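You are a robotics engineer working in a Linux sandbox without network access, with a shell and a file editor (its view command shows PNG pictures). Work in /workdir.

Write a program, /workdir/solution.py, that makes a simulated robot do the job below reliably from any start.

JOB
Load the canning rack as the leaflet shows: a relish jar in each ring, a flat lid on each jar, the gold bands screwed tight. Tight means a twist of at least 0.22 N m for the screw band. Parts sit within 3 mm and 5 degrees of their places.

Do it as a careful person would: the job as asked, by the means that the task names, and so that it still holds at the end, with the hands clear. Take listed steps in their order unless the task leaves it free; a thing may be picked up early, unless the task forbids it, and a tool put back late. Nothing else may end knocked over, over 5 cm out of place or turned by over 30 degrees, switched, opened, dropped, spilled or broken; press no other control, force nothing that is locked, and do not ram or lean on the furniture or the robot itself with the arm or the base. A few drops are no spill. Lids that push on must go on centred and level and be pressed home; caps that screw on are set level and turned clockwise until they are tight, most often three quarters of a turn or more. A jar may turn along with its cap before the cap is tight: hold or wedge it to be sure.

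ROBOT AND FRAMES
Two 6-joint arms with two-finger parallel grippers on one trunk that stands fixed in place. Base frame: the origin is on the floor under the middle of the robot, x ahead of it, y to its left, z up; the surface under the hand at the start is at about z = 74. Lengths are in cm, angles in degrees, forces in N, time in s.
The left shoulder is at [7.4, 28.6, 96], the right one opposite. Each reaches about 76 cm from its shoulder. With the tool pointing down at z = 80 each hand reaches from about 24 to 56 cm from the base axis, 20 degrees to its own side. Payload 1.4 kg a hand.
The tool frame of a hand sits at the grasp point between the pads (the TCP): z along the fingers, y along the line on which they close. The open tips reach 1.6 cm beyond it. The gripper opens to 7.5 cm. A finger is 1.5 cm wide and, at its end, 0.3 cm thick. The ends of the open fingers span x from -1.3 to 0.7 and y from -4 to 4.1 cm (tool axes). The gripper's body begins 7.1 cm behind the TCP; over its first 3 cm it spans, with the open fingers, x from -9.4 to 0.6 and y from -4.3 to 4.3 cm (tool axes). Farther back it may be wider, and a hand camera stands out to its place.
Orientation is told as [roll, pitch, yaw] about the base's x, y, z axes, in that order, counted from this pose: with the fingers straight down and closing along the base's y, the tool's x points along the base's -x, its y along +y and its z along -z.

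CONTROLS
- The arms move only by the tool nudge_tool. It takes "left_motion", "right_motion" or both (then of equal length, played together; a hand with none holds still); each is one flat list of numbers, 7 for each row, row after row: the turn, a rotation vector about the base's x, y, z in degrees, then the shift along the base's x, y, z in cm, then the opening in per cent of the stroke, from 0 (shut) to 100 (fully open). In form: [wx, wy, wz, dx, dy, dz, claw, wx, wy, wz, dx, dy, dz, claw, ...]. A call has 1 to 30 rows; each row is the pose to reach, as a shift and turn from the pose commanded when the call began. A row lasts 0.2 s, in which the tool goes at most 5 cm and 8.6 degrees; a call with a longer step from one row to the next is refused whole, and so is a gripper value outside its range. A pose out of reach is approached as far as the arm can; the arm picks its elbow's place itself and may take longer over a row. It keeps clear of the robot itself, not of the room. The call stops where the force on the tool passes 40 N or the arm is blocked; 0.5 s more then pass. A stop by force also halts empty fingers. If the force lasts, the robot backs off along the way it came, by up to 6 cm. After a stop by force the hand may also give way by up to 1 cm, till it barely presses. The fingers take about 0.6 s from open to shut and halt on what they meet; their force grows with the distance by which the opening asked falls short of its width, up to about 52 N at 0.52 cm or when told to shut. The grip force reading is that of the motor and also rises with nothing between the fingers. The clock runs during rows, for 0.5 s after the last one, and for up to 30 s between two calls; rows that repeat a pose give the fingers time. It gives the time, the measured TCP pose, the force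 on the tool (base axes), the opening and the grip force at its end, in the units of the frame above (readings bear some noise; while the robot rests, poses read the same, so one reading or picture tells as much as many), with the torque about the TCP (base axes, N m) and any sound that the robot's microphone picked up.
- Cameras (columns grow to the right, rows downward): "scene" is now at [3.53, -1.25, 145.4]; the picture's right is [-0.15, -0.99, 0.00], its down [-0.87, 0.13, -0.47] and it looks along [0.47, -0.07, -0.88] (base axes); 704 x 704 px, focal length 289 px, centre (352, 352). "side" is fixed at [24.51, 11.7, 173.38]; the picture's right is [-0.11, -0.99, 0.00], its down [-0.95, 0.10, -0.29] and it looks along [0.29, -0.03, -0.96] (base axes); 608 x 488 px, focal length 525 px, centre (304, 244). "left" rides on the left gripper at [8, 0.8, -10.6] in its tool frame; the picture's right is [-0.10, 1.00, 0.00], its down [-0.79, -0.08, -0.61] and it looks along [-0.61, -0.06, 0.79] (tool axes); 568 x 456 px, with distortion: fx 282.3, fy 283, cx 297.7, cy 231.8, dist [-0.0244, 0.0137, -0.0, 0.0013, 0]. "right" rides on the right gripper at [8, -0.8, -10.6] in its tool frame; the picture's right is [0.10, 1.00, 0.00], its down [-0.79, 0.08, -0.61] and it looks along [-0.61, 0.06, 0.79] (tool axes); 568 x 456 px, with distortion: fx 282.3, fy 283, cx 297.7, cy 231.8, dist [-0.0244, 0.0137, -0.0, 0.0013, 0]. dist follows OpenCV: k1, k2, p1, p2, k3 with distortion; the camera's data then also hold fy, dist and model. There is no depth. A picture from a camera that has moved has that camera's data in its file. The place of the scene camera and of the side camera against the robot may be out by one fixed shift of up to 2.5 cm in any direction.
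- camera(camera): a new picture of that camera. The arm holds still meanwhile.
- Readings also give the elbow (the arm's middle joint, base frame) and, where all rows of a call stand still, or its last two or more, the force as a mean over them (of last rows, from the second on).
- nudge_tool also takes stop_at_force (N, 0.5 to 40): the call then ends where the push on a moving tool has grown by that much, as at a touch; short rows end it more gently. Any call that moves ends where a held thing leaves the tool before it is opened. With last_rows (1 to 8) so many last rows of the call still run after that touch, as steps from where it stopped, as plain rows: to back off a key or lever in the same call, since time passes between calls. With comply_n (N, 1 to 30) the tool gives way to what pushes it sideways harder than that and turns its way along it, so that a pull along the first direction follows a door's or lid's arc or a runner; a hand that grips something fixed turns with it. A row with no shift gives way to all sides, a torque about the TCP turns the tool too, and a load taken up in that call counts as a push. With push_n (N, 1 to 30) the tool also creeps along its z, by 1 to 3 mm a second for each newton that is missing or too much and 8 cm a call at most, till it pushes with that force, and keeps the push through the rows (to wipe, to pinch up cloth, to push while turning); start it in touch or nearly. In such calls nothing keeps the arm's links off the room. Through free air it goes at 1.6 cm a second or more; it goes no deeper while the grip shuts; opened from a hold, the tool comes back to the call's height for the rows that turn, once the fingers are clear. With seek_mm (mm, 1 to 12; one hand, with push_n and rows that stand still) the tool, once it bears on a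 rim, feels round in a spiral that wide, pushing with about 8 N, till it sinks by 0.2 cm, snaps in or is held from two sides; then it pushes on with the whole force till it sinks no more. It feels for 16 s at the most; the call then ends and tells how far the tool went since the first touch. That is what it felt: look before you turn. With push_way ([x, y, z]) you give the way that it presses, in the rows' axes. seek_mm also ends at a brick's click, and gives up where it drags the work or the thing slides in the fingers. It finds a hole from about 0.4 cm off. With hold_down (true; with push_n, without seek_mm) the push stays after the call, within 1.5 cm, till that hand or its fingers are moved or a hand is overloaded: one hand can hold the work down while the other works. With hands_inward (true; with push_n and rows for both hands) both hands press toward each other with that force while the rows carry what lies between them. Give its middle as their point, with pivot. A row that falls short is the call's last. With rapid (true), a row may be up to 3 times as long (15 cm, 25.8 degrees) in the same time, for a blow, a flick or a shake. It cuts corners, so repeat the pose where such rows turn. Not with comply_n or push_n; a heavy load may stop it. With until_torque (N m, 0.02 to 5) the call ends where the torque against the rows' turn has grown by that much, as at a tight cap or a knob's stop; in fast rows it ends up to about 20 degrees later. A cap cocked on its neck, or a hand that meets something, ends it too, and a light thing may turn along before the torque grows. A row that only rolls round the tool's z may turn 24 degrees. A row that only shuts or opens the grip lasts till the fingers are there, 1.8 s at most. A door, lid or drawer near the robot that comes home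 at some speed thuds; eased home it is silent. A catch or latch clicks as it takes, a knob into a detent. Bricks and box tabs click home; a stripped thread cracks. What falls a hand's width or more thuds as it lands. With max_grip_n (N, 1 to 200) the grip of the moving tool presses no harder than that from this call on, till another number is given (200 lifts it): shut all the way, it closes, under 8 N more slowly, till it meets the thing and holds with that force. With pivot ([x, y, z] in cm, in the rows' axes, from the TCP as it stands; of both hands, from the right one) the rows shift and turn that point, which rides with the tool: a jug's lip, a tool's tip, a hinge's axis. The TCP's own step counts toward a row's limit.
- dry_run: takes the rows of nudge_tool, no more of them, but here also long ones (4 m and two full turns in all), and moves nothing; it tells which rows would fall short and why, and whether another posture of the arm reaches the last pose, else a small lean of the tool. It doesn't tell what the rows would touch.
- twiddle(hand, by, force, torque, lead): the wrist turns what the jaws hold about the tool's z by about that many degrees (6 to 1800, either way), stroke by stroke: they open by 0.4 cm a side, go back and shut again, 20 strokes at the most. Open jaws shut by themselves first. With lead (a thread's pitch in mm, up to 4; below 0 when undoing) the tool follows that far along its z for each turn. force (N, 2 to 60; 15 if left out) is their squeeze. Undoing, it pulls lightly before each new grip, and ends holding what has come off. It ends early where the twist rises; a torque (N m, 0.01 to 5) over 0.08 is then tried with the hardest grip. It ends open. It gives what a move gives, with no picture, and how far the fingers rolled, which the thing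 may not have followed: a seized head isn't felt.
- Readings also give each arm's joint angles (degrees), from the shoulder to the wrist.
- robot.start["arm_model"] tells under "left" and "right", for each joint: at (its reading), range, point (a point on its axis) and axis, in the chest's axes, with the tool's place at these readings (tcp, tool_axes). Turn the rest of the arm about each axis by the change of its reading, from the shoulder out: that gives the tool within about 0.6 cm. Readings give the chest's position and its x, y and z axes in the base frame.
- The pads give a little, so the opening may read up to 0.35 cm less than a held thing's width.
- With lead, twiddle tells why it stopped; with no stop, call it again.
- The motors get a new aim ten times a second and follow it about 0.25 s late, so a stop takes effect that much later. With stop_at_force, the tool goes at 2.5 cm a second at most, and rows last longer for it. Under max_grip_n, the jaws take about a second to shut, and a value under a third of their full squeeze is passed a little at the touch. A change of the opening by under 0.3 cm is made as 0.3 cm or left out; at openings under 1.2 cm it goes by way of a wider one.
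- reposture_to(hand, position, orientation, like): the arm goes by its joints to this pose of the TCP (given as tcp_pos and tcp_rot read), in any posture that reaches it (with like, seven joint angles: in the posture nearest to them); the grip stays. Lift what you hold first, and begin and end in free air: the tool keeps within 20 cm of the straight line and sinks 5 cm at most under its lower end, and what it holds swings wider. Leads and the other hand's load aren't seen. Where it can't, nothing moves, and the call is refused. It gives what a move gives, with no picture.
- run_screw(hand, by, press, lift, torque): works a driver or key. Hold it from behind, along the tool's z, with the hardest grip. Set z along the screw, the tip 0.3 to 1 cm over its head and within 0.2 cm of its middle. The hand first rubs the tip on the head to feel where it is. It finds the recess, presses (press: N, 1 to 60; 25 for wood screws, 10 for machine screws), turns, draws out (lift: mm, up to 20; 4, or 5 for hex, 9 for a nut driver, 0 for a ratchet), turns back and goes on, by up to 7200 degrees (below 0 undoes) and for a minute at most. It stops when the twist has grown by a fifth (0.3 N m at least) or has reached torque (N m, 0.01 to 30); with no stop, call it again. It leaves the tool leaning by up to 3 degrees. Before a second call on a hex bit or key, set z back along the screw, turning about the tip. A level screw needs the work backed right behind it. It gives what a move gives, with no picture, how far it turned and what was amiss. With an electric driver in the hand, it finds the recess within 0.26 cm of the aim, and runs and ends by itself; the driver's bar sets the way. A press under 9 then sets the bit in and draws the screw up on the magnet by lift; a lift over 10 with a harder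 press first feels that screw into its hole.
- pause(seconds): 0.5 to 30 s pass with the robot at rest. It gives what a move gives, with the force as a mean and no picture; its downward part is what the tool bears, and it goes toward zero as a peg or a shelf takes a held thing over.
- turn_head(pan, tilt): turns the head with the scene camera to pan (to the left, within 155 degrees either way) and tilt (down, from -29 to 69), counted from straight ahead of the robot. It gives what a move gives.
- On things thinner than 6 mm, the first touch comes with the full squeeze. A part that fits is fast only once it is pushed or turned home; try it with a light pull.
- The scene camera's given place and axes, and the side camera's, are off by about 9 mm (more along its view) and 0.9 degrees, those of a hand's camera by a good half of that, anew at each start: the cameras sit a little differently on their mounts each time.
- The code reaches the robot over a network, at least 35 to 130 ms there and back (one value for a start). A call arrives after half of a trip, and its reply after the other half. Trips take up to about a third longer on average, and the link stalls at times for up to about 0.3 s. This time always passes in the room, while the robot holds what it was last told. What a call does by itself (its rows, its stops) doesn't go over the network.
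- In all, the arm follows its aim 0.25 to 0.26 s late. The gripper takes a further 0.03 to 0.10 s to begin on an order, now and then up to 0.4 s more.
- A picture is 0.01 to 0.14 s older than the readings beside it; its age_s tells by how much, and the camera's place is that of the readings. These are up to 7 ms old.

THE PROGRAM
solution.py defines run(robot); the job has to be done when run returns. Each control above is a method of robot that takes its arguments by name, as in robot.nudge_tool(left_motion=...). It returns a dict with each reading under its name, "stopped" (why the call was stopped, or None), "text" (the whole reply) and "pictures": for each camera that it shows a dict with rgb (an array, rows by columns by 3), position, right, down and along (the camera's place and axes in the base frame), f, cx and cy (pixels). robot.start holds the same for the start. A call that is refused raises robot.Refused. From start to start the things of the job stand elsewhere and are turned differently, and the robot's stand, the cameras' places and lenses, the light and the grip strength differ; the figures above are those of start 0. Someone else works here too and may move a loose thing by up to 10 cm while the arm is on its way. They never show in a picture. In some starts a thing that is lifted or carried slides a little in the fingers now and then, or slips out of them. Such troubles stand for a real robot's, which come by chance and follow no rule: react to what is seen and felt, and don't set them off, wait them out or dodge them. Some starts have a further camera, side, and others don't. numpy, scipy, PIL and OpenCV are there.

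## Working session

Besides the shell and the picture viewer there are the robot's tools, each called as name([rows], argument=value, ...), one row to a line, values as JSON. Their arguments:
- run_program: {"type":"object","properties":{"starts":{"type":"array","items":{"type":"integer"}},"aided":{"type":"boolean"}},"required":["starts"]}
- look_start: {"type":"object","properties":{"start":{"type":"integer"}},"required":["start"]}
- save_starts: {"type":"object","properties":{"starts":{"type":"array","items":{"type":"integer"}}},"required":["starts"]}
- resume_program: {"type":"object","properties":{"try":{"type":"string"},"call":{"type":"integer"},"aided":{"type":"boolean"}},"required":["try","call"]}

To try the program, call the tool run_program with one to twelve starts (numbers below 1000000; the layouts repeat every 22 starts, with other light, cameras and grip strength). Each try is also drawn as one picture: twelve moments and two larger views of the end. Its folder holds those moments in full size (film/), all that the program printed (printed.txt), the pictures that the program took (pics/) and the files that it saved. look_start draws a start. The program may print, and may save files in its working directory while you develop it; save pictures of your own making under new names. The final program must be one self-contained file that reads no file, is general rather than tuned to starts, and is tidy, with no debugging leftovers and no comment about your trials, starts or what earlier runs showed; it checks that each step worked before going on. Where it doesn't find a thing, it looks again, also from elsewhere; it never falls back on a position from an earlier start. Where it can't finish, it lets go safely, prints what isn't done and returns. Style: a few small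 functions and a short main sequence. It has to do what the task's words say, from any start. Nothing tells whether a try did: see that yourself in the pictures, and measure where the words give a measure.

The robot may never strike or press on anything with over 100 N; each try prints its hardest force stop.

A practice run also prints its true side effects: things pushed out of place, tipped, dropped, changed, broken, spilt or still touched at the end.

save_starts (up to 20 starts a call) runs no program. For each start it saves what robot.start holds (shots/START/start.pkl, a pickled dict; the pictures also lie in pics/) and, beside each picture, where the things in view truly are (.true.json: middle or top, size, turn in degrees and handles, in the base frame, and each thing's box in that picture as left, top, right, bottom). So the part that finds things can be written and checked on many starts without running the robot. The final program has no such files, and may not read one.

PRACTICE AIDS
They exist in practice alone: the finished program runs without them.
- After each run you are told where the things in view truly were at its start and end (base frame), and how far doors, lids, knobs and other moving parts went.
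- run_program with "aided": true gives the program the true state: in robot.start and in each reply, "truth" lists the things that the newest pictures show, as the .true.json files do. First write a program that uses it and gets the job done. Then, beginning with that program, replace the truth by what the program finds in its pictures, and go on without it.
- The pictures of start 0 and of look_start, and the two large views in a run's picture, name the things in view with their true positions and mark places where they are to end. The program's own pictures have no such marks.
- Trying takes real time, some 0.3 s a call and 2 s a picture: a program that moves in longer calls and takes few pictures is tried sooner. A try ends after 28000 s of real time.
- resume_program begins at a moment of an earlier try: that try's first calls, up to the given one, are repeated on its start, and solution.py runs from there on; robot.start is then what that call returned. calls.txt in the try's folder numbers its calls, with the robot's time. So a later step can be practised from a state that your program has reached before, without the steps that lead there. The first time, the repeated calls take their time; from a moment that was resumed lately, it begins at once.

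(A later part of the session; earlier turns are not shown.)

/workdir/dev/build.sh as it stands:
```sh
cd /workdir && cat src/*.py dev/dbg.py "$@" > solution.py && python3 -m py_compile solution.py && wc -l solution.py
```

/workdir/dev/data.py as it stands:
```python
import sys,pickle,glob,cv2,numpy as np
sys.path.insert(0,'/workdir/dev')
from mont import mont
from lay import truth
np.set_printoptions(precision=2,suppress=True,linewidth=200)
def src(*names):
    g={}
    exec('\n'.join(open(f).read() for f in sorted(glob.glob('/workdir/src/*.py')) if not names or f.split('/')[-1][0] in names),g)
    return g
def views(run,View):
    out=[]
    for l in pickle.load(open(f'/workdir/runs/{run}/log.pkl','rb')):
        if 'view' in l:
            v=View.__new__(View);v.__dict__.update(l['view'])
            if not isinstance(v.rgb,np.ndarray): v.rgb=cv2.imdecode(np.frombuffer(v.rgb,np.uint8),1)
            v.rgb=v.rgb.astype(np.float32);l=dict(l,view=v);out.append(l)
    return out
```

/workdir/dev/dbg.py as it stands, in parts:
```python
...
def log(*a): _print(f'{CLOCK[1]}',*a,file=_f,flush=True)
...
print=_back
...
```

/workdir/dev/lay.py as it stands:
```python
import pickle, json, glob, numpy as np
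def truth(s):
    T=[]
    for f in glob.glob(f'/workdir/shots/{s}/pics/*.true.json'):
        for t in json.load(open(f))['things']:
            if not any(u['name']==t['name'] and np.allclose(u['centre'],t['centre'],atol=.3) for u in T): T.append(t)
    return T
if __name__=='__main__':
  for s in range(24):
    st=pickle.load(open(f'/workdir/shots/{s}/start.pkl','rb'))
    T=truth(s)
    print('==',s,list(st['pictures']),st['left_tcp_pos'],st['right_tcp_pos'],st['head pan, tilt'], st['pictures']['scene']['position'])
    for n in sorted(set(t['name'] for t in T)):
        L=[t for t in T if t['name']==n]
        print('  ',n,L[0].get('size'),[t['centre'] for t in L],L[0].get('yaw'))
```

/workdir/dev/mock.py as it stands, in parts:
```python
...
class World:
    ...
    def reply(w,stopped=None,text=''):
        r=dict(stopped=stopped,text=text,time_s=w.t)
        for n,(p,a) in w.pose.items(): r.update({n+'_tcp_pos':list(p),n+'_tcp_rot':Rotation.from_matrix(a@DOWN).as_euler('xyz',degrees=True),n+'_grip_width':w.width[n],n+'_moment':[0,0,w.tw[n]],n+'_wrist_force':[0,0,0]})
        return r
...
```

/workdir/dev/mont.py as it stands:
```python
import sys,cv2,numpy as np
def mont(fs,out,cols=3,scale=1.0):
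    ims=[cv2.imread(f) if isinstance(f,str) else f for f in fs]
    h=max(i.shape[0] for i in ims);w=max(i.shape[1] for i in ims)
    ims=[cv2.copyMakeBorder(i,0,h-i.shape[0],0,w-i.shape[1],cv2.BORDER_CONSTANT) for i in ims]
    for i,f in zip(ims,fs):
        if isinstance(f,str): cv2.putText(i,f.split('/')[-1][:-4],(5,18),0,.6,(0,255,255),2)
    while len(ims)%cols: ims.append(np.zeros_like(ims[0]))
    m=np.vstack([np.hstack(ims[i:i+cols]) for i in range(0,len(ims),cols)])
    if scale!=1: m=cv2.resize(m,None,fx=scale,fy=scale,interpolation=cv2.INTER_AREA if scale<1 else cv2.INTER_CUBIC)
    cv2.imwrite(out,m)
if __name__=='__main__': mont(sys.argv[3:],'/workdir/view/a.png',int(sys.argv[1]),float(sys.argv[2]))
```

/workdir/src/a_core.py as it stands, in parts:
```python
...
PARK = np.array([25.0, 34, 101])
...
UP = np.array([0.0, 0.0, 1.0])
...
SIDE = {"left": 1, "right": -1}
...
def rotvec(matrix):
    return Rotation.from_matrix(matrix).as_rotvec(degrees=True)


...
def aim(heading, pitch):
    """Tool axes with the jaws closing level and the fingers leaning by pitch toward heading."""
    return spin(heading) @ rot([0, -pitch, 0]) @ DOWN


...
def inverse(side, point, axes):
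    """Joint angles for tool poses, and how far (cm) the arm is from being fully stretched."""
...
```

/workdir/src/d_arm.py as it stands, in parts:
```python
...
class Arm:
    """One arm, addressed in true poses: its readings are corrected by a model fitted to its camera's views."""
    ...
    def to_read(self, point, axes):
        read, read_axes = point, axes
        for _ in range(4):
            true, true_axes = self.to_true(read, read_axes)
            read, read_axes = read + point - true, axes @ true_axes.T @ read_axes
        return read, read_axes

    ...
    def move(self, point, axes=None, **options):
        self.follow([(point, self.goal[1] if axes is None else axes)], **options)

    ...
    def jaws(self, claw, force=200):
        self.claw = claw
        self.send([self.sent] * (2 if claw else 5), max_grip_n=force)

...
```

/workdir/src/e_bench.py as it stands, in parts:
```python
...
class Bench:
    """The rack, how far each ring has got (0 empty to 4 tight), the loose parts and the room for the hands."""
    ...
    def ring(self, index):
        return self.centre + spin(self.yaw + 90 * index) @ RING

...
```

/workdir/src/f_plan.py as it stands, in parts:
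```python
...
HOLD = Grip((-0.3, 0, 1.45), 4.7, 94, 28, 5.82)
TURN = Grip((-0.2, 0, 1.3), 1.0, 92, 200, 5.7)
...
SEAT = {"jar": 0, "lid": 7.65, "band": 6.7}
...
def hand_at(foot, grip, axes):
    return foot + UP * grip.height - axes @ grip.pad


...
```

run_program(starts=[44,45,48])

```text
start 44: the program ran to its end; ended at 395 s after 244 calls; force stops 0; side effects: none; picture: runs/034_start44/film.png
truly, at the start (base frame, cm): canning rack middle [57.5, 0.4, 76.6], turned -138.0 degrees; relish jar middle [54.5, 22.4, 77.9], turned 130.0 degrees; flat lid middle [29.4, -5.8, 76.4], turned -131.0 degrees; relish jar middle [65.8, 25.9, 77.9], turned 83.0 degrees; flat lid middle [23.8, -12.3, 76.4], turned -131.0 degrees; relish jar middle [38.2, 7.5, 77.9], turned -98.0 degrees; flat lid middle [35.7, -11.3, 76.4], turned -131.0 degrees; relish jar middle [76.9, 13.0, 77.9], turned -154.0 degrees; flat lid middle [30.1, -17.8, 76.4], turned -131.0 degrees; screw band middle [48.0, -18.1, 74.7], turned 134.0 degrees; screw band middle [33.1, -27.4, 74.7], turned -138.0 degrees; screw band middle [55.4, -31.4, 74.7], turned -160.0 degrees; screw band middle [41.8, -33.6, 74.7], turned 142.0 degrees; peg board middle [29.7, -11.8, 75.1], turned -131.0 degrees; white pizza box lid flap middle [21.6, -31.4, 74.1], turned to 0.0 degrees (shut 90.0, open 0.0); white pizza box lid middle [14.1, -38.9, 74.1], turned to 0.0 degrees (shut 90.0, open 0.0)
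truly, at the end (base frame, cm): canning rack middle [57.5, 0.4, 76.6], turned -138.0 degrees; relish jar middle [54.5, 22.4, 77.9], turned 130.0 degrees; flat lid middle [29.4, -5.8, 76.4], turned -131.0 degrees; relish jar middle [65.8, 25.9, 77.9], turned 83.0 degrees; flat lid middle [23.8, -12.3, 76.4], turned -131.0 degrees; relish jar middle [38.2, 7.5, 77.9], turned -98.0 degrees; flat lid middle [35.7, -11.3, 76.4], turned -131.0 degrees; relish jar middle [76.9, 13.0, 77.9], turned -154.0 degrees; flat lid middle [30.1, -17.8, 76.4], turned -131.0 degrees; screw band middle [48.0, -18.1, 74.7], turned 134.0 degrees; screw band middle [33.1, -27.4, 74.7], turned -138.0 degrees; screw band middle [55.4, -31.4, 74.7], turned -160.0 degrees; screw band middle [41.8, -33.6, 74.7], turned 142.0 degrees; white pizza box lid flap middle [21.6, -31.4, 74.1], turned to 0.0 degrees (shut 90.0, open 0.0); white pizza box lid middle [14.1, -38.9, 74.1], turned to 0.0 degrees (shut 90.0, open 0.0); white pizza box right lid wing middle [21.4, -45.8, 74.1], turned to 0.0 degrees (shut 90.0, open 0.0)
truly, parts that move: white pizza box lid flap turns from 90 (shut) to 0 (open) degrees: 0 at the start, 0 to 0 on the way, 0 at the end; white pizza box lid turns from 90 (shut) to 0 (open) degrees: 0 at the start, 0 to 0 on the way, 0 at the end; white pizza box right lid wing turns from 90 (shut) to 0 (open) degrees: 0 at the start, 0 to 0 on the way, 0 at the end

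start 45: the program ran to its end; ended at 380 s after 244 calls; force stops 0; side effects: none; picture: runs/034_start45/film.png
truly, at the start (base frame, cm): canning rack middle [39.0, 12.0, 76.6], turned -88.0 degrees; relish jar middle [42.4, 43.0, 77.9], turned 113.0 degrees; flat lid middle [25.9, -9.6, 76.4], turned -101.0 degrees; relish jar middle [54.8, 44.2, 77.9], turned -173.0 degrees; flat lid middle [24.3, -18.0, 76.4], turned -101.0 degrees; relish jar middle [32.6, 30.0, 77.9], turned 137.0 degrees; flat lid middle [34.1, -11.1, 76.4], turned -101.0 degrees; relish jar middle [53.8, 31.5, 77.9], turned 34.0 degrees; flat lid middle [32.5, -19.6, 76.4], turned -101.0 degrees; screw band middle [43.0, -9.0, 74.7], turned -90.0 degrees; screw band middle [46.6, -17.2, 74.7], turned -85.0 degrees; screw band middle [54.9, -6.7, 74.7], turned 86.0 degrees; screw band middle [63.6, -14.1, 74.7], turned 141.0 degrees; white pizza box left lid wing middle [27.4, -42.2, 74.1], turned to 0.0 degrees (shut 90.0, open 0.0); white pizza box lid middle [37.5, -42.5, 74.1], turned to 0.0 degrees (shut 90.0, open 0.0); white pizza box left back ear middle [26.5, -53.6, 74.1], turned to 0.0 degrees (shut 90.0, open 0.0)
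truly, at the end (base frame, cm): canning rack middle [39.0, 12.0, 76.6], turned -88.0 degrees; relish jar middle [42.4, 43.0, 77.9], turned 113.0 degrees; flat lid middle [25.9, -9.6, 76.4], turned -101.0 degrees; relish jar middle [54.8, 44.2, 77.9], turned -173.0 degrees; flat lid middle [24.3, -18.0, 76.4], turned -101.0 degrees; relish jar middle [32.6, 30.0, 77.9], turned 137.0 degrees; flat lid middle [34.1, -11.1, 76.4], turned -101.0 degrees; relish jar middle [53.8, 31.5, 77.9], turned 34.0 degrees; flat lid middle [32.5, -19.6, 76.4], turned -101.0 degrees; screw band middle [43.0, -9.0, 74.7], turned -90.0 degrees; screw band middle [46.6, -17.2, 74.7], turned -85.0 degrees; screw band middle [54.9, -6.7, 74.7], turned 86.0 degrees; screw band middle [63.6, -14.1, 74.7], turned 141.0 degrees; white pizza box left lid wing middle [27.4, -42.2, 74.1], turned to 0.0 degrees (shut 90.0, open 0.0); white pizza box lid flap middle [37.5, -31.9, 74.1], turned to 0.0 degrees (shut 90.0, open 0.0); white pizza box lid middle [37.5, -42.5, 74.1], turned to 0.0 degrees (shut 90.0, open 0.0)
truly, parts that move: white pizza box left lid wing turns from 90 (shut) to 0 (open) degrees: 0 at the start, 0 to 0 on the way, 0 at the end; white pizza box lid turns from 90 (shut) to 0 (open) degrees: 0 at the start, 0 to 0 on the way, 0 at the end; white pizza box left back ear turns from 90 (shut) to 0 (open) degrees: 0 at the start, 0 to 0 on the way, 0 at the end; white pizza box lid flap turns from 90 (shut) to 0 (open) degrees: 0 at the start, 0 to 0 on the way, 0 at the end

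start 48: the program ran to its end; ended at 375 s after 244 calls; force stops 0; side effects: none; picture: runs/034_start48/film.png
truly, at the start (base frame, cm): canning rack middle [37.7, 10.4, 76.6], turned -90.0 degrees; relish jar middle [32.1, 40.4, 77.9], turned -46.0 degrees; flat lid middle [22.9, -9.5, 76.4], turned -90.0 degrees; relish jar middle [35.7, 31.0, 77.9], turned -83.0 degrees; flat lid middle [22.9, -18.1, 76.4], turned -90.0 degrees; relish jar middle [50.3, 32.8, 77.9], turned -65.0 degrees; flat lid middle [31.3, -9.5, 76.4], turned -90.0 degrees; relish jar middle [56.2, 19.6, 77.9], turned 17.0 degrees; flat lid middle [31.3, -18.1, 76.4], turned -90.0 degrees; screw band middle [41.7, -7.8, 74.7], turned -89.0 degrees; screw band middle [55.2, 3.5, 74.7], turned -53.0 degrees; screw band middle [52.4, -6.4, 74.7], turned -158.0 degrees; screw band middle [65.8, -22.9, 74.7], turned -11.0 degrees; peg board middle [27.1, -13.8, 75.1], turned -90.0 degrees; white pizza box lid flap middle [37.5, -31.9, 74.1], turned to 0.0 degrees (shut 90.0, open 0.0); white pizza box left lid wing middle [27.4, -42.2, 74.1], turned to 0.0 degrees (shut 90.0, open 0.0)
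truly, at the end (base frame, cm): canning rack middle [37.7, 10.4, 76.6], turned -90.0 degrees; relish jar middle [32.1, 40.4, 77.9], turned -46.0 degrees; flat lid middle [22.9, -9.5, 76.4], turned -90.0 degrees; relish jar middle [35.7, 31.0, 77.9], turned -83.0 degrees; flat lid middle [22.9, -18.1, 76.4], turned -90.0 degrees; relish jar middle [50.3, 32.8, 77.9], turned -65.0 degrees; flat lid middle [31.3, -9.5, 76.4], turned -90.0 degrees; relish jar middle [56.2, 19.6, 77.9], turned 17.0 degrees; flat lid middle [31.3, -18.1, 76.4], turned -90.0 degrees; screw band middle [41.7, -7.8, 74.7], turned -89.0 degrees; screw band middle [55.2, 3.5, 74.7], turned -53.0 degrees; screw band middle [52.4, -6.4, 74.7], turned -158.0 degrees; screw band middle [65.8, -22.9, 74.7], turned -11.0 degrees; white pizza box left lid wing middle [27.4, -42.2, 74.1], turned to 0.0 degrees (shut 90.0, open 0.0); white pizza box lid flap middle [37.5, -31.9, 74.1], turned to 0.0 degrees (shut 90.0, open 0.0); white pizza box lid middle [37.5, -42.5, 74.1], turned to 0.0 degrees (shut 90.0, open 0.0)
truly, parts that move: white pizza box lid flap turns from 90 (shut) to 0 (open) degrees: 0 at the start, 0 to 0 on the way, 0 at the end; white pizza box left lid wing turns from 90 (shut) to 0 (open) degrees: 0 at the start, 0 to 0 on the way, 0 at the end; white pizza box lid turns from 90 (shut) to 0 (open) degrees: 0 at the start, 0 to 0 on the way, 0 at the end
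```

```bash
cd /workdir; cat > dev/t48.py <<'E'
from data import *
import collections
D=collections.defaultdict(list)
for f in glob.glob(f'/workdir/runs/{sys.argv[1]}_start*/R.pkl'):
    for tag,m in pickle.load(open(f,'rb')): D[tag].append(m)
for tag in sorted(D,key=lambda t:t[0]):
    m=np.array(D[tag]);print(tag,'\tmean',m.mean(0)[:3],'sd',m.std(0),'lat',np.percentile(np.hypot(*m.T[:2]),[50,90]))
E
cd dev; python3 t48.py 034
```

```text
(0, 'arrive') 	mean [ 0.07 -0.    0.34] sd [0.07 0.08 0.18 0.17 0.23 0.26] lat [0.12 0.17]
(0, 's0') 	mean [-0.05  0.   -0.07] sd [0.07 0.05 0.15 0.16 0.24 0.14] lat [0.07 0.17]
(0, 's1') 	mean [-0.04  0.01 -0.12] sd [0.07 0.04 0.12 0.09 0.17 0.18] lat [0.06 0.15]
(0, 's2') 	mean [-0.02  0.01 -0.1 ] sd [0.08 0.05 0.11 0.12 0.18 0.14] lat [0.07 0.12]
(0, 's3') 	mean [ 0.04 -0.02 -0.05] sd [0.07 0.05 0.11 0.13 0.16 0.16] lat [0.07 0.16]
(0, 'down1') 	mean [ 0.08 -0.01  0.19] sd [0.07 0.04 0.15 0.17 0.2  0.14] lat [0.11 0.15]
(0, 'down2') 	mean [ 0.12 -0.01  0.3 ] sd [0.1  0.05 0.2  0.2  0.2  0.14] lat [0.14 0.23]
(1, 'arrive') 	mean [0.05 0.02 0.07] sd [0.06 0.08 0.19 0.13 0.13 0.12] lat [0.09 0.17]
(1, 's0') 	mean [-0.04  0.   -0.1 ] sd [0.06 0.03 0.12 0.09 0.2  0.11] lat [0.05 0.1 ]
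(1, 's1') 	mean [-0.02 -0.01 -0.03] sd [0.08 0.05 0.12 0.14 0.19 0.11] lat [0.09 0.14]
(1, 's2') 	mean [0.01 0.01 0.02] sd [0.09 0.04 0.1  0.12 0.19 0.09] lat [0.07 0.14]
(1, 's3') 	mean [ 0.01  0.01 -0.  ] sd [0.07 0.06 0.09 0.17 0.18 0.14] lat [0.09 0.14]
(1, 'down1') 	mean [ 0.03 -0.    0.04] sd [0.11 0.06 0.11 0.18 0.25 0.17] lat [0.11 0.19]
(1, 'down2') 	mean [ 0.05 -0.02  0.11] sd [0.09 0.06 0.11 0.18 0.15 0.19] lat [0.08 0.18]
(2, 'arrive') 	mean [ 0.05 -0.    0.02] sd [0.12 0.06 0.21 0.09 0.2  0.12] lat [0.11 0.22]
(2, 's0') 	mean [-0.03 -0.   -0.05] sd [0.09 0.04 0.17 0.13 0.22 0.13] lat [0.08 0.16]
(2, 's1') 	mean [-0.01  0.01 -0.04] sd [0.08 0.06 0.12 0.12 0.19 0.17] lat [0.08 0.16]
(2, 's2') 	mean [-0.02  0.   -0.04] sd [0.1  0.05 0.09 0.16 0.2  0.12] lat [0.08 0.14]
(2, 's3') 	mean [-0.03 -0.02  0.01] sd [0.08 0.05 0.09 0.1  0.18 0.14] lat [0.07 0.15]
(2, 'down1') 	mean [ 0.04 -0.01  0.08] sd [0.07 0.04 0.12 0.1  0.28 0.18] lat [0.09 0.13]
(2, 'down2') 	mean [ 0.03 -0.01  0.07] sd [0.08 0.03 0.2  0.11 0.3  0.2 ] lat [0.08 0.17]
(3, 'arrive') 	mean [0.08 0.01 0.12] sd [0.06 0.05 0.2  0.15 0.18 0.1 ] lat [0.1  0.16]
(3, 's0') 	mean [-0.03 -0.02 -0.07] sd [0.11 0.05 0.09 0.16 0.2  0.11] lat [0.11 0.19]
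(3, 's1') 	mean [-0.03 -0.   -0.07] sd [0.1  0.06 0.15 0.15 0.24 0.09] lat [0.08 0.2 ]
(3, 's2') 	mean [-0.03 -0.02 -0.07] sd [0.13 0.06 0.1  0.15 0.2  0.13] lat [0.14 0.21]
(3, 's3') 	mean [-0.03  0.    0.01] sd [0.09 0.06 0.13 0.13 0.16 0.19] lat [0.07 0.17]
(3, 'down1') 	mean [0.05 0.02 0.15] sd [0.09 0.04 0.16 0.16 0.16 0.19] lat [0.09 0.16]
(3, 'down2') 	mean [0.12 0.   0.26] sd [0.07 0.06 0.15 0.22 0.18 0.21] lat [0.14 0.21]
(4, 'arrive') 	mean [ 0.04 -0.02 -0.02] sd [0.05 0.07 0.22 0.14 0.24 0.13] lat [0.09 0.15]
(4, 's0') 	mean [-0.  -0.  -0.1] sd [0.06 0.06 0.15 0.09 0.16 0.12] lat [0.07 0.15]
(4, 's1') 	mean [-0.02 -0.   -0.06] sd [0.08 0.05 0.18 0.11 0.18 0.13] lat [0.08 0.15]
(4, 's2') 	mean [-0.03 -0.01 -0.03] sd [0.09 0.06 0.11 0.12 0.19 0.11] lat [0.1  0.16]
(4, 's3') 	mean [-0.01  0.    0.  ] sd [0.07 0.05 0.09 0.08 0.17 0.11] lat [0.07 0.12]
(4, 'down1') 	mean [0.09 0.01 0.16] sd [0.11 0.04 0.19 0.15 0.17 0.12] lat [0.1  0.23]
(4, 'down2') 	mean [0.06 0.01 0.19] sd [0.12 0.04 0.13 0.14 0.2  0.12] lat [0.08 0.22]
```

```bash
cd /workdir; grep -a -n "TIGHTEN" runs/031_start55/out.txt; awk '/TIGHTEN/{f=1} f' runs/031_start55/out.txt | cut -c1-230 | head -70
```

```text
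359:782 TIGHTEN 1 r p54 h78 c7.0 l p51 h258 c0.0
370:814 TIGHTEN 1 r p54 h78 c7.0 l p51 h258 c0.0
385:851 TIGHTEN 0 l p54 h-102 c7.0 r p51 h78 c0.0
782 TIGHTEN 1 r p54 h78 c7.0 l p51 h258 c0.0
785    fit#114 band moved [-0.    0.18 -0.18] s0.89 err [ 0.1   0.3  -0.16] t0
793    shut w5.83 trim[-0.1   0.11 -0.15]
793    hold tw-0.01  jar [ 0.19 -0.1   0.  ] y-164 t0 lid [ 0.  0. -0.] y-135 t0 band [0. 0. 0.] y-144 t0 rack [49.  -1.2] -116
795    lag [-0.93  1.67  0.67] None {'speed': 18, 'rest': 3}
796    fit#115 band moved [-0.06 -0.42 -0.26] s0.83 err [-0.05 -0.29 -0.25] t0
804 TROUBLE something holds the left hand back @ ['work', 'tighten_next', 'tighten', 'take_hold', 'grasp', 'approach', 'settle']
814    sight#116 True err [0.13 0.15 0.01] 0.2
814   rings [3, 3, 3, 3] [0.49 0.44 0.94] [0.56 0.66 1.19] [0.49 0.71 1.11] [0.47 0.66 1.02]
814 RECOVERED [3, 3, 3, 3]
814 STEP [3, 3, 3, 3]
814 TIGHTEN 1 r p54 h78 c7.0 l p51 h258 c0.0
817    fit#117 band moved [ 0.29 -0.24 -0.18] s0.87 err [ 0.23  0.09 -0.17] t0
825    shut w5.8 trim[0.03 0.06 0.1 ]
825    hold tw0.05  jar [ 0.19 -0.2   0.  ] y-163 t0 lid [ 0.  0. -0.] y-134 t0 band [0. 0. 0.] y-144 t0 rack [49.  -1.3] -116
828    fit#118 band moved [ 0.03 -0.5  -0.24] s0.84 err [-0.02 -0.17 -0.23] t0
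836    shut w5.65 trim[-0.15 -1.75 -0.74]
836    hold tw-0.14  jar [ 0.19 -0.2   0.  ] y-163 t0 lid [ 0.  -0.1 -0. ] y-134 t0 band [0. 0. 0.] y-143 t0 rack [49.  -1.4] -116
837    swing 12 miss [0.09 0.36 0.15] [1.71 0.64 1.44] tw0.08  jar [ 0.19 -0.2   0.  ] y-163 t1 lid [ 0.  -0.1 -0. ] y-134 t1 band [ 0.  -0.1  0. ] y-154 t1 rack [49.  -1.4] -116
840    shut w5.64 trim[-0.15 -1.75 -0.74]
841    swing 12 miss [ 0.21  0.23 -0.11] [2.24 1.13 3.1 ] tw0.49  jar [ 0.15 -0.19  0.1 ] y-164 t1 lid [ 0.1 -0.1 -0. ] y-135 t1 band [0.1 0.  0.1] y-163 t1 rack [49.1 -1.5] -115
844    shut w5.67 trim[-0.15 -1.75 -0.74]
845    swing 12 miss [ 0.34  0.37 -0.26] [2.97 0.79 3.56] tw0.62  jar [ 0.25 -0.19  0.1 ] y-165 t2 lid [ 0.1 -0.2 -0. ] y-136 t2 band [ 0.1 -0.1  0.1] y-166 t2 rack [49.1 -1.5] -115
847    lag [-0.23 -1.77 -1.13] None {'speed': 6, 'rest': 3}
851  TIGHT  jar [0.05 0.11 0.  ] y-164 t0 lid [ 0.  -0.1 -0. ] y-135 t0 band [0. 0. 0.] y-164 t0 rack [49.1 -1.5] -115
851 STEP [3, 4, 3, 3]
851 TIGHTEN 0 l p54 h-102 c7.0 r p51 h78 c0.0
854    fit#119 band moved [ 0.15 -0.43 -0.13] s0.85 err [ 0.05 -0.09 -0.12] t0
863    shut w5.84 trim[-0.13  0.06 -0.16]
863    hold tw0.03  jar [0.11 0.15 0.  ] y29 t0 lid [ 0.1  0.  -0. ] y101 t0 band [0. 0. 0.] y-137 t0 rack [49.1 -1.5] -115
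865    lag [-0.6  -1.62  0.64] None {'speed': 18, 'rest': 3}
866    fit#120 band moved [ 0.19  0.07 -0.06] s0.81 err [ 0.1   0.3  -0.05] t0
874 TROUBLE the right hand has no proper hold (width 6.62 cm) @ ['work', 'tighten_next', 'tighten', 'take_hold', 'grasp', 'shut']
Traceback (most recent call last):
  File "solution.py", line 1390, in run
    return work(head, arms, bench)
  File "solution.py", line 1372, in work
    tighten_next(arms, bench)
    ~~~~~~~~~~~~^^^^^^^^^^^^^
  File "solution.py", line 1435, in g
    r=f(*a,**k)
  File "solution.py", line 1282, in tighten_next
    tighten(bench, ring, *ways[ring])
    ~~~~~~~^^^^^^^^^^^^^^^^^^^^^^^^^^
  File "solution.py", line 1435, in g
    r=f(*a,**k)
  File "solution.py", line 1219, in tighten
    foot, firm = take_hold(bench, ring, turn._replace(heading=start), SEAT["band"]), 0
                 ~~~~~~~~~^^^^^^^^^^^^^^^^^^^^^^^^^^^^^^^^^^^^^^^^^^^^^^^^^^^^^^^^^
  File "solution.py", line 1435, in g
    r=f(*a,**k)
  File "solution.py", line 1211, in take_hold
    grasp(plan, foot)
    ~~~~~^^^^^^^^^^^^
  File "solution.py", line 1008, in grasp
    shut(plan.arm, plan.grip)
    ~~~~^^^^^^^^^^^^^^^^^^^^^
  File "solution.py", line 1435, in g
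    r=f(*a,**k)
  File "solution.py", line 1014, in shut
    raise Trouble(f"the {arm.name} hand has no proper hold (width {arm.width} cm)")
<run_path>.Trouble: the right hand has no proper hold (width 6.62 cm)

During handling of the above exception, another exception occurred:

Traceback (most recent call last):
  File "solution.py", line 1497, in run
    robot=Spy(robot);_run(robot)
                     ~~~~^^^^^^^
  File "solution.py", line 1392, in run
```

```bash
cd /workdir; cat dev/x_dry.py; ls runs/031_start55 runs/031_start55/film; grep -a "^8[0-7][0-9] \|^79" runs/031_start55/calls.txt | awk 'NR%6==0' | head -20; cd dev; python3 ov.py full 031_start55 114 115 118 120
```

```text
import pickle
def run(robot):
    arms=[Arm(robot,n) for n in SIDE]
    for arm in arms: arm.move(PARK*[1,arm.side,1],aim(0,10),speed=18)
    out=[];rng=np.random.default_rng(int(robot.start['left_tcp_pos'][0]*100))
    while len(out)<330:
        arm=arms[rng.integers(2)]
        p=np.array([rng.uniform(15,25),rng.uniform(-22,0),77.6]);h=arm.bearing(p)+rng.uniform(-105,105);pi=rng.uniform(-20,45);a=aim(h,pi)
        if arm.reaches(p[None],a[None])[0]<.5: continue
        w=rotvec(a@arm.sent[1].T)
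        t=robot.dry_run(**{arm.name+'_motion':[*w,*(np.array([33,p[1],100])-arm.sent[0]),84,*w,*(p+UP*20-arm.sent[0]),84,*w,*(p-arm.sent[0]),84]})['text']
        out.append((arm.side,p,h,pi,t))
    pickle.dump(out,open('dry.pkl','wb'))
runs/031_start55:
calls.txt
film
film.png
lags.pkl
log.pkl
out.txt
pics
printed.txt
solution.py
states.pkl

runs/031_start55/film:
00_0s.png
01_49s.png
02_90s.png
03_159s.png
04_252s.png
05_396s.png
06_576s.png
07_711s.png
08_871s.png
09_1125s.png
10_1336s.png
11_1504s.png
794 1363.4 s nudge_tool
800 1373.0 s nudge_tool
806 1381.3 s nudge_tool
812 1393.8 s nudge_tool
818 1405.0 s nudge_tool
824 1412.7 s nudge_tool
830 1423.5 s nudge_tool
836 1431.9 s nudge_tool
842 1441.8 s nudge_tool
848 1452.2 s nudge_tool
854 1469.0 s camera
860 1478.4 s nudge_tool
866 1488.0 s camera
872 1497.0 s nudge_tool
```

View /workdir/view/a.png

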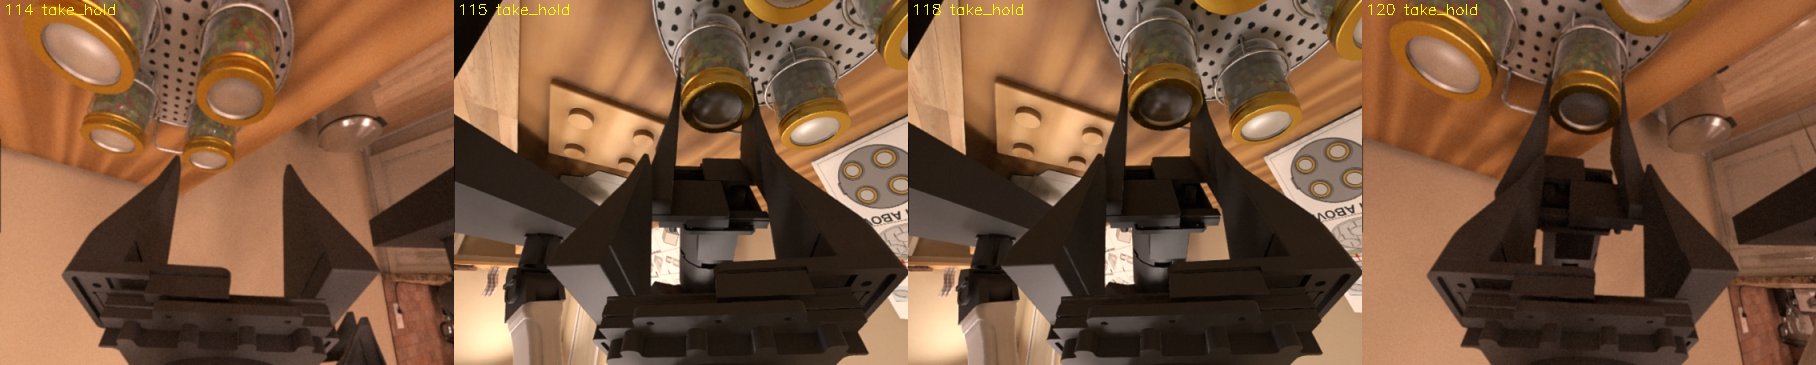

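```bash
cd /workdir; cat > dev/exp2.py <<'E'

def _run(robot):
    arms=[Arm(robot,n) for n in SIDE];l,r=arms;R=[]
    for arm in arms: arm.move(PARK*[1,arm.side,1],aim(0,10),speed=18)
    foot=np.array([42,0,84.]);T=foot+UP*SEAT['band']
    def txt(t): return ' / '.join(x for x in t.split('\n') if x and not x.startswith(('left_','right_','time_s','chest','head','stops so far')))
    for low in (54,63):
        a=aim(78,low);r.move(hand_at(foot,HOLD,a),a,speed=15);r.jaws(77)
        for high,dh in ((51,0),(60,0),(45,0),(51,-30)):
            b=aim(258+dh,high);p=hand_at(T,TURN,b)
            l.move(p-b[:,2]*10,b,speed=15);
            rows=[[*rotvec(b@l.sent[1].T),*(p-b[:,2]*d-l.sent[0]),92] for d in (6,4,3,2,1,0)]
            log('DRY',low,high,dh,txt(robot.dry_run(left_motion=np.ravel(rows).tolist())['text']))
            for d in (4,2,0):
                try: l.move(p-b[:,2]*d,b,speed=4,rest=2)
                except Trouble as e: log(e)
                log('  real',d,l.read[0]-l.goal[0],l.reply['left_wrist_force'],r.name,np.array(l.reply['right_tcp_pos'])-r.read[0],txt(l.reply['text']))
            l.move(p-b[:,2]*10,b,speed=15)
E
sh dev/build.sh dev/exp2.py
```

```text
1529 solution.py
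```

run_program(starts=[44])

```text
start 44: the program ran to its end; ended at 47 s after 23 calls; force stops 0; side effects: none; picture: runs/035_start44/film.png
truly, at the start (base frame, cm): canning rack middle [57.5, 0.4, 76.6], turned -138.0 degrees; relish jar middle [54.5, 22.4, 77.9], turned 130.0 degrees; flat lid middle [29.4, -5.8, 76.4], turned -131.0 degrees; relish jar middle [65.8, 25.9, 77.9], turned 83.0 degrees; flat lid middle [23.8, -12.3, 76.4], turned -131.0 degrees; relish jar middle [38.2, 7.5, 77.9], turned -98.0 degrees; flat lid middle [35.7, -11.3, 76.4], turned -131.0 degrees; relish jar middle [76.9, 13.0, 77.9], turned -154.0 degrees; flat lid middle [30.1, -17.8, 76.4], turned -131.0 degrees; screw band middle [48.0, -18.1, 74.7], turned 134.0 degrees; screw band middle [33.1, -27.4, 74.7], turned -138.0 degrees; screw band middle [55.4, -31.4, 74.7], turned -160.0 degrees; screw band middle [41.8, -33.6, 74.7], turned 142.0 degrees; peg board middle [29.7, -11.8, 75.1], turned -131.0 degrees; white pizza box lid flap middle [21.6, -31.4, 74.1], turned to 0.0 degrees (shut 90.0, open 0.0); white pizza box lid middle [14.1, -38.9, 74.1], turned to 0.0 degrees (shut 90.0, open 0.0)
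truly, at the end (base frame, cm): canning rack middle [57.5, 0.4, 76.6], turned -138.0 degrees; relish jar middle [54.5, 22.4, 77.9], turned 130.0 degrees; flat lid middle [29.4, -5.8, 76.4], turned -131.0 degrees; relish jar middle [65.8, 25.9, 77.9], turned 83.0 degrees; flat lid middle [23.8, -12.3, 76.4], turned -131.0 degrees; relish jar middle [38.2, 7.5, 77.9], turned -98.0 degrees; flat lid middle [35.7, -11.3, 76.4], turned -131.0 degrees; relish jar middle [76.9, 13.0, 77.9], turned -154.0 degrees; flat lid middle [30.1, -17.8, 76.4], turned -131.0 degrees; screw band middle [48.0, -18.1, 74.7], turned 134.0 degrees; screw band middle [33.1, -27.4, 74.7], turned -138.0 degrees; screw band middle [55.4, -31.4, 74.7], turned -160.0 degrees; screw band middle [41.8, -33.6, 74.7], turned 142.0 degrees; peg board middle [29.7, -11.8, 75.1], turned -131.0 degrees; white pizza box lid flap middle [21.6, -31.4, 74.1], turned to 0.0 degrees (shut 90.0, open 0.0); canning leaflet middle [80.7, -16.4, 87.3], turned -136.0 degrees
truly, parts that move: white pizza box lid flap turns from 90 (shut) to 0 (open) degrees: 0 at the start, 0 to 0 on the way, 0 at the end; white pizza box lid turns from 90 (shut) to 0 (open) degrees: 0 at the start, 0 to 0 on the way, 0 at the end; white pizza box right lid wing turns from 90 (shut) to 0 (open) degrees: 0 at the start, 0 to 0 on the way, 0 at the end
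```

```bash
cd /workdir; cut -c1-700 runs/035_start44/out.txt
```

```text
6 DRY 54 51 0 every row is in reach
7   real 4 [0.05 0.04 0.02] [-1.6, 0.3, -0.3] right [0.01 0.01 0.  ] left joints allow a turn about the tool's z of: [40.0, -200.0]
8   real 2 [ 0.08 -0.    0.18] [-0.1, 0.6, -0.2] right [0.01 0.02 0.01] left joints allow a turn about the tool's z of: [40.0, -200.0]
9   real 0 [0.07 0.01 0.06] [-0.4, 0.3, 1.2] right [0.02 0.02 0.01] left joints allow a turn about the tool's z of: [50.0, -190.0]
12 DRY 54 60 0 every row is in reach
13   real 4 [ 0.11 -0.03  0.02] [0.7, 0.9, 0.2] right [0.02 0.03 0.01] left joints allow a turn about the tool's z of: [40.0, -200.0]
14   real 2 [-0.01  0.06  0.08] [-2.9, 1.2, -1.4] right [0.02 0.03 0.01] left joints allow a turn about the tool's z of: [40.0, -200.0]
15   real 0 [0.06 0.   0.1 ] [0.3, 0.7, 0.7] right [0.03 0.04 0.01] left joints allow a turn about the tool's z of: [50.0, -190.0]
18 DRY 54 45 0 every row is in reach
19   real 4 [0.12 0.02 0.13] [0.1, 1.2, 1.7] right [0.03 0.04 0.01] left joints allow a turn about the tool's z of: [40.0, -200.0]
20   real 2 [ 0.12 -0.01 -0.01] [0.8, 0.0, 0.6] right [0.03 0.05 0.01] left joints allow a turn about the tool's z of: [40.0, -190.0]
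21   real 0 [-0.02  0.17  0.18] [1.1, 1.4, 2.7] right [0.04 0.04 0.  ] left joints allow a turn about the tool's z of: [50.0, -190.0]
23    !! None left hand out of reach, approached as far as the arm can: row 3 (row 3: joint 4 at its end (1 is at the shoulder); short by 0.7 cm and 9.0 degrees)
Traceback (most recent call last):
  File "solution.py", line 1504, in run
    robot=Spy(robot);_run(robot)
                     ~~~~^^^^^^^
  File "solution.py", line 1522, in _run
    l.move(p-b[:,2]*10,b,speed=15);
    ~~~~~~^^^^^^^^^^^^^^^^^^^^^^^^
  File "solution.py", line 536, in move
    self.follow([(point, self.goal[1] if axes is None else axes)], **options)
    ~~~~~~~~~~~^^^^^^^^^^^^^^^^^^^^^^^^^^^^^^^^^^^^^^^^^^^^^^^^^^^^^^^^^^^^^^
  File "solution.py", line 1442, in g
    r=f(*a,**k)
  File "solution.py", line 533, in follow
    self.send([self.lead(*pose) for pose in zip(rows, turns)])
    ~~~~~~~~~^^^^^^^^^^^^^^^^^^^^^^^^^^^^^^^^^^^^^^^^^^^^^^^^^
  File "solution.py", line 516, in send
    raise Trouble(f"the {self.name} arm stopped: {self.reply['stopped'] or 'out of reach'}")
<run_path>.Trouble: the left arm stopped: out of reach
23 real 23
```

```bash
cd /workdir; cat > dev/t49.py <<'E'
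from data import *
globals().update(src())
L=pickle.load(open('/workdir/runs/031_start55/lags.pkl','rb'))
for l in L[-42:]: print(l[0],l[2],'miss',l[3],'trim',l[4],l[6])
S=pickle.load(open('/workdir/runs/031_start55/states.pkl','rb'));_,A,B=pickle.loads(S[782])
arms=[]
for d in A: a=Arm.__new__(Arm);a.__dict__.update(d);arms.append(a)
b=Bench.__new__(Bench);b.__dict__.update(B)
for a,h,p,g,z in((arms[1],78,54,HOLD,0),(arms[0],264,51,TURN,6.7)):
    ax=aim(h,p);P=hand_at(b.ring(1)+UP*z,g,ax);r=a.to_read(P,ax);print(a.name,P,r[0]-P,rotvec(r[1]@ax.T),inverse(a.side,*r))
E
cd dev; python3 t49.py
```

```text
left [42.65 -3.14 83.4 ] miss [0.01 0.17 0.25] trim [-0.12  0.08  0.05  0.19  0.03 -0.3 ] [0.0, 0.7, 0.7]
left [42.65 -3.14 83.4 ] miss [ 0.03 -0.06 -0.03] trim [-0.13 -0.05 -0.15  0.26  0.24 -0.02] [0.6, -0.7, 6.5]
left [42.92 -2.94 83.4 ] miss [-0.3  -0.28 -0.16] trim [-0.13 -0.05 -0.15  0.26  0.24 -0.02] [-2.9, 1.9, 4.1]
left [42.92 -2.94 83.4 ] miss [-0.24 -0.3  -0.06] trim [-0.13 -0.05 -0.15  0.26  0.24 -0.02] [-1.9, 0.9, 0.3]
left [42.65 -3.14 83.32] miss [-0.11 -0.04 -0.02] trim [-0.13 -0.05 -0.15  0.26  0.24 -0.02] [-3.0, 2.7, -0.3]
left [42.65 -3.14 83.32] miss [-0.04  0.02 -0.23] trim [-0.04 -0.02 -0.13  0.28  0.29  0.23] [0.1, 0.3, 4.2]
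left [42.92 -2.94 83.32] miss [ 0.03  0.   -0.34] trim [-0.04 -0.02 -0.13  0.28  0.29  0.23] [-7.7, 4.9, 2.8]
left [42.92 -2.94 83.32] miss [ 0.05 -0.12 -0.23] trim [-0.04 -0.02 -0.13  0.28  0.29  0.23] [-0.4, -0.7, 0.5]
left [43.63 -1.57 87.55] miss [-0.17 -0.06 -0.61] trim [-0.04 -0.02 -0.13  0.28  0.29  0.23] [-0.9, 0.5, -1.1]
left [ 25.  34. 101.] miss [ 0.1  -0.13 -0.14] trim [0. 0. 0. 0. 0. 0.] [1.2, -1.9, -0.9]
right [42.43 -2.95 88.96] miss [ 0.04 -0.22  0.17] trim [0. 0. 0. 0. 0. 0.] [-2.1, -1.6, -0.5]
right [41.76 -8.08 82.59] miss [0.04 0.09 0.31] trim [0. 0. 0. 0. 0. 0.] [-0.6, -0.6, 1.2]
right [42.52 -4.52 79.94] miss [-0.09 -0.15 -0.06] trim [-0.03 -0.07 -0.25  0.02  0.05 -0.  ] [-1.7, -0.3, 1.3]
left [42.97 -2.61 88.84] miss [-0.93  1.67  0.67] trim [0. 0. 0. 0. 0. 0.] [-4.4, 5.5, 3.6]
left [43.23  0.82 85.74] miss [ 0.13 -0.2  -0.02] trim [0. 0. 0. 0. 0. 0.] [1.7, -0.6, 1.4]
left [42.86 -2.66 82.91] miss [0.1  0.84 1.23] trim [ 0.03  0.1   0.57 -0.62 -0.51 -0.36] [-2.4, 3.7, 3.3]
left [43.39 -1.99 83.02] miss [0.15 0.2  0.07] trim [0. 0. 0. 0. 0. 0.] [-1.1, 0.5, 0.1]
left [ 25.  34. 101.] miss [ 0.09 -0.19 -0.25] trim [0. 0. 0. 0. 0. 0.] [-0.2, -1.3, -0.8]
right [42.48 -4.44 79.91] miss [-0.06 -0.14  0.01] trim [0. 0. 0. 0. 0. 0.] [0.4, -0.1, 0.6]
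right [ 25. -34. 101.] miss [ 0.    0.08 -0.04] trim [0. 0. 0. 0. 0. 0.] [-0.5, 1.2, -1.0]
right [45.67 -3.51 91.55] miss [ 0.07 -0.09  0.25] trim [0. 0. 0. 0. 0. 0.] [-2.7, -1.4, -1.6]
right [42.37 -2.95 88.96] miss [ 0.07  0.06 -0.09] trim [0. 0. 0. 0. 0. 0.] [1.2, 1.0, -0.2]
right [41.99 -8.49 82.59] miss [ 0.21 -0.02  0.39] trim [0. 0. 0. 0. 0. 0.] [0.3, -0.2, 1.2]
right [42.75 -4.93 79.94] miss [-0.22 -0.11 -0.16] trim [-0.16  0.02 -0.31  0.21  0.27  0.17] [-2.5, -0.9, 1.0]
left [42.91 -2.61 88.84] miss [-0.51  1.15  0.6 ] trim [0. 0. 0. 0. 0. 0.] [-3.6, 4.9, 1.3]
left [43.26  0.74 85.77] miss [-0.08 -0.15 -0.11] trim [0. 0. 0. 0. 0. 0.] [2.6, -0.8, 0.3]
left [42.89 -2.74 82.94] miss [0.04 0.67 0.36] trim [ 0.07  0.12  0.09 -0.2  -0.   -0.12] [-1.5, 3.0, 1.5]
left [43.13 -2.79 82.94] miss [0.09 0.36 0.15] trim [-0.15 -1.75 -0.74 -0.94 -2.35 -2.02] [-2.1, 7.4, 5.6]
left [42.89 -2.74 82.94] miss [-0.03  0.32 -0.09] trim [-0.15 -1.75 -0.74 -0.94 -2.35 -2.02] [1.8, 9.3, 6.3]
left [43.13 -2.79 82.94] miss [ 0.21  0.23 -0.11] trim [-0.15 -1.75 -0.74 -0.94 -2.35 -2.02] [-2.7, 5.9, 4.4]
left [42.89 -2.74 82.94] miss [ 0.08  0.34 -0.3 ] trim [-0.15 -1.75 -0.74 -0.94 -2.35 -2.02] [-4.6, 11.8, 5.2]
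left [43.13 -2.79 82.94] miss [ 0.34  0.37 -0.26] trim [-0.15 -1.75 -0.74 -0.94 -2.35 -2.02] [-3.0, 5.9, 4.0]
left [44.21  0.53 85.77] miss [-0.23 -1.77 -1.13] trim [-0.15 -1.75 -0.74 -0.94 -2.35 -2.02] [0.1, -1.6, -0.5]
right [41.99 -8.49 82.59] miss [ 0.2   0.13 -0.02] trim [ 0.03  0.06  0.1  -0.07 -0.23 -0.08] [1.2, 0.7, -0.8]
left [ 25.  34. 101.] miss [-0.03 -0.09 -0.12] trim [0. 0. 0. 0. 0. 0.] [-0.6, -0.7, -0.8]
right [ 25. -34. 101.] miss [-0.04  0.07 -0.12] trim [0. 0. 0. 0. 0. 0.] [-0.6, 0.8, -1.1]
left [47.15  5.98 88.84] miss [ 0.06  0.15 -0.  ] trim [0. 0. 0. 0. 0. 0.] [-2.6, 0.9, -0.5]
left [48.09  9.69 82.64] miss [-0.   -0.03  0.25] trim [0. 0. 0. 0. 0. 0.] [-0.5, 0.2, 0.6]
left [47.33  6.13 79.99] miss [0.23 0.11 0.37] trim [ 0.05  0.06 -0.03 -0.31 -0.04 -0.02] [0.0, 0.8, 0.3]
right [46.49  5.62 88.96] miss [-0.6  -1.62  0.64] trim [0. 0. 0. 0. 0. 0.] [-4.2, -5.8, 1.7]
right [46.62  0.7  85.95] miss [-0.    0.02 -0.25] trim [0. 0. 0. 0. 0. 0.] [2.2, 0.7, 0.0]
right [46.98  4.17 83.12] miss [ 0.02 -0.56  0.67] trim [ 0.01 -0.02  0.2   0.63 -0.26  0.12] [-3.5, -4.3, 2.8]Traceback (most recent call last):
  File "/workdir/dev/t49.py", line 5, in <module>
    S=pickle.load(open('/workdir/runs/031_start55/states.pkl','rb'));_,A,B=pickle.loads(S[782])
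                                                                                        ~^^^^^
KeyError: 782
```

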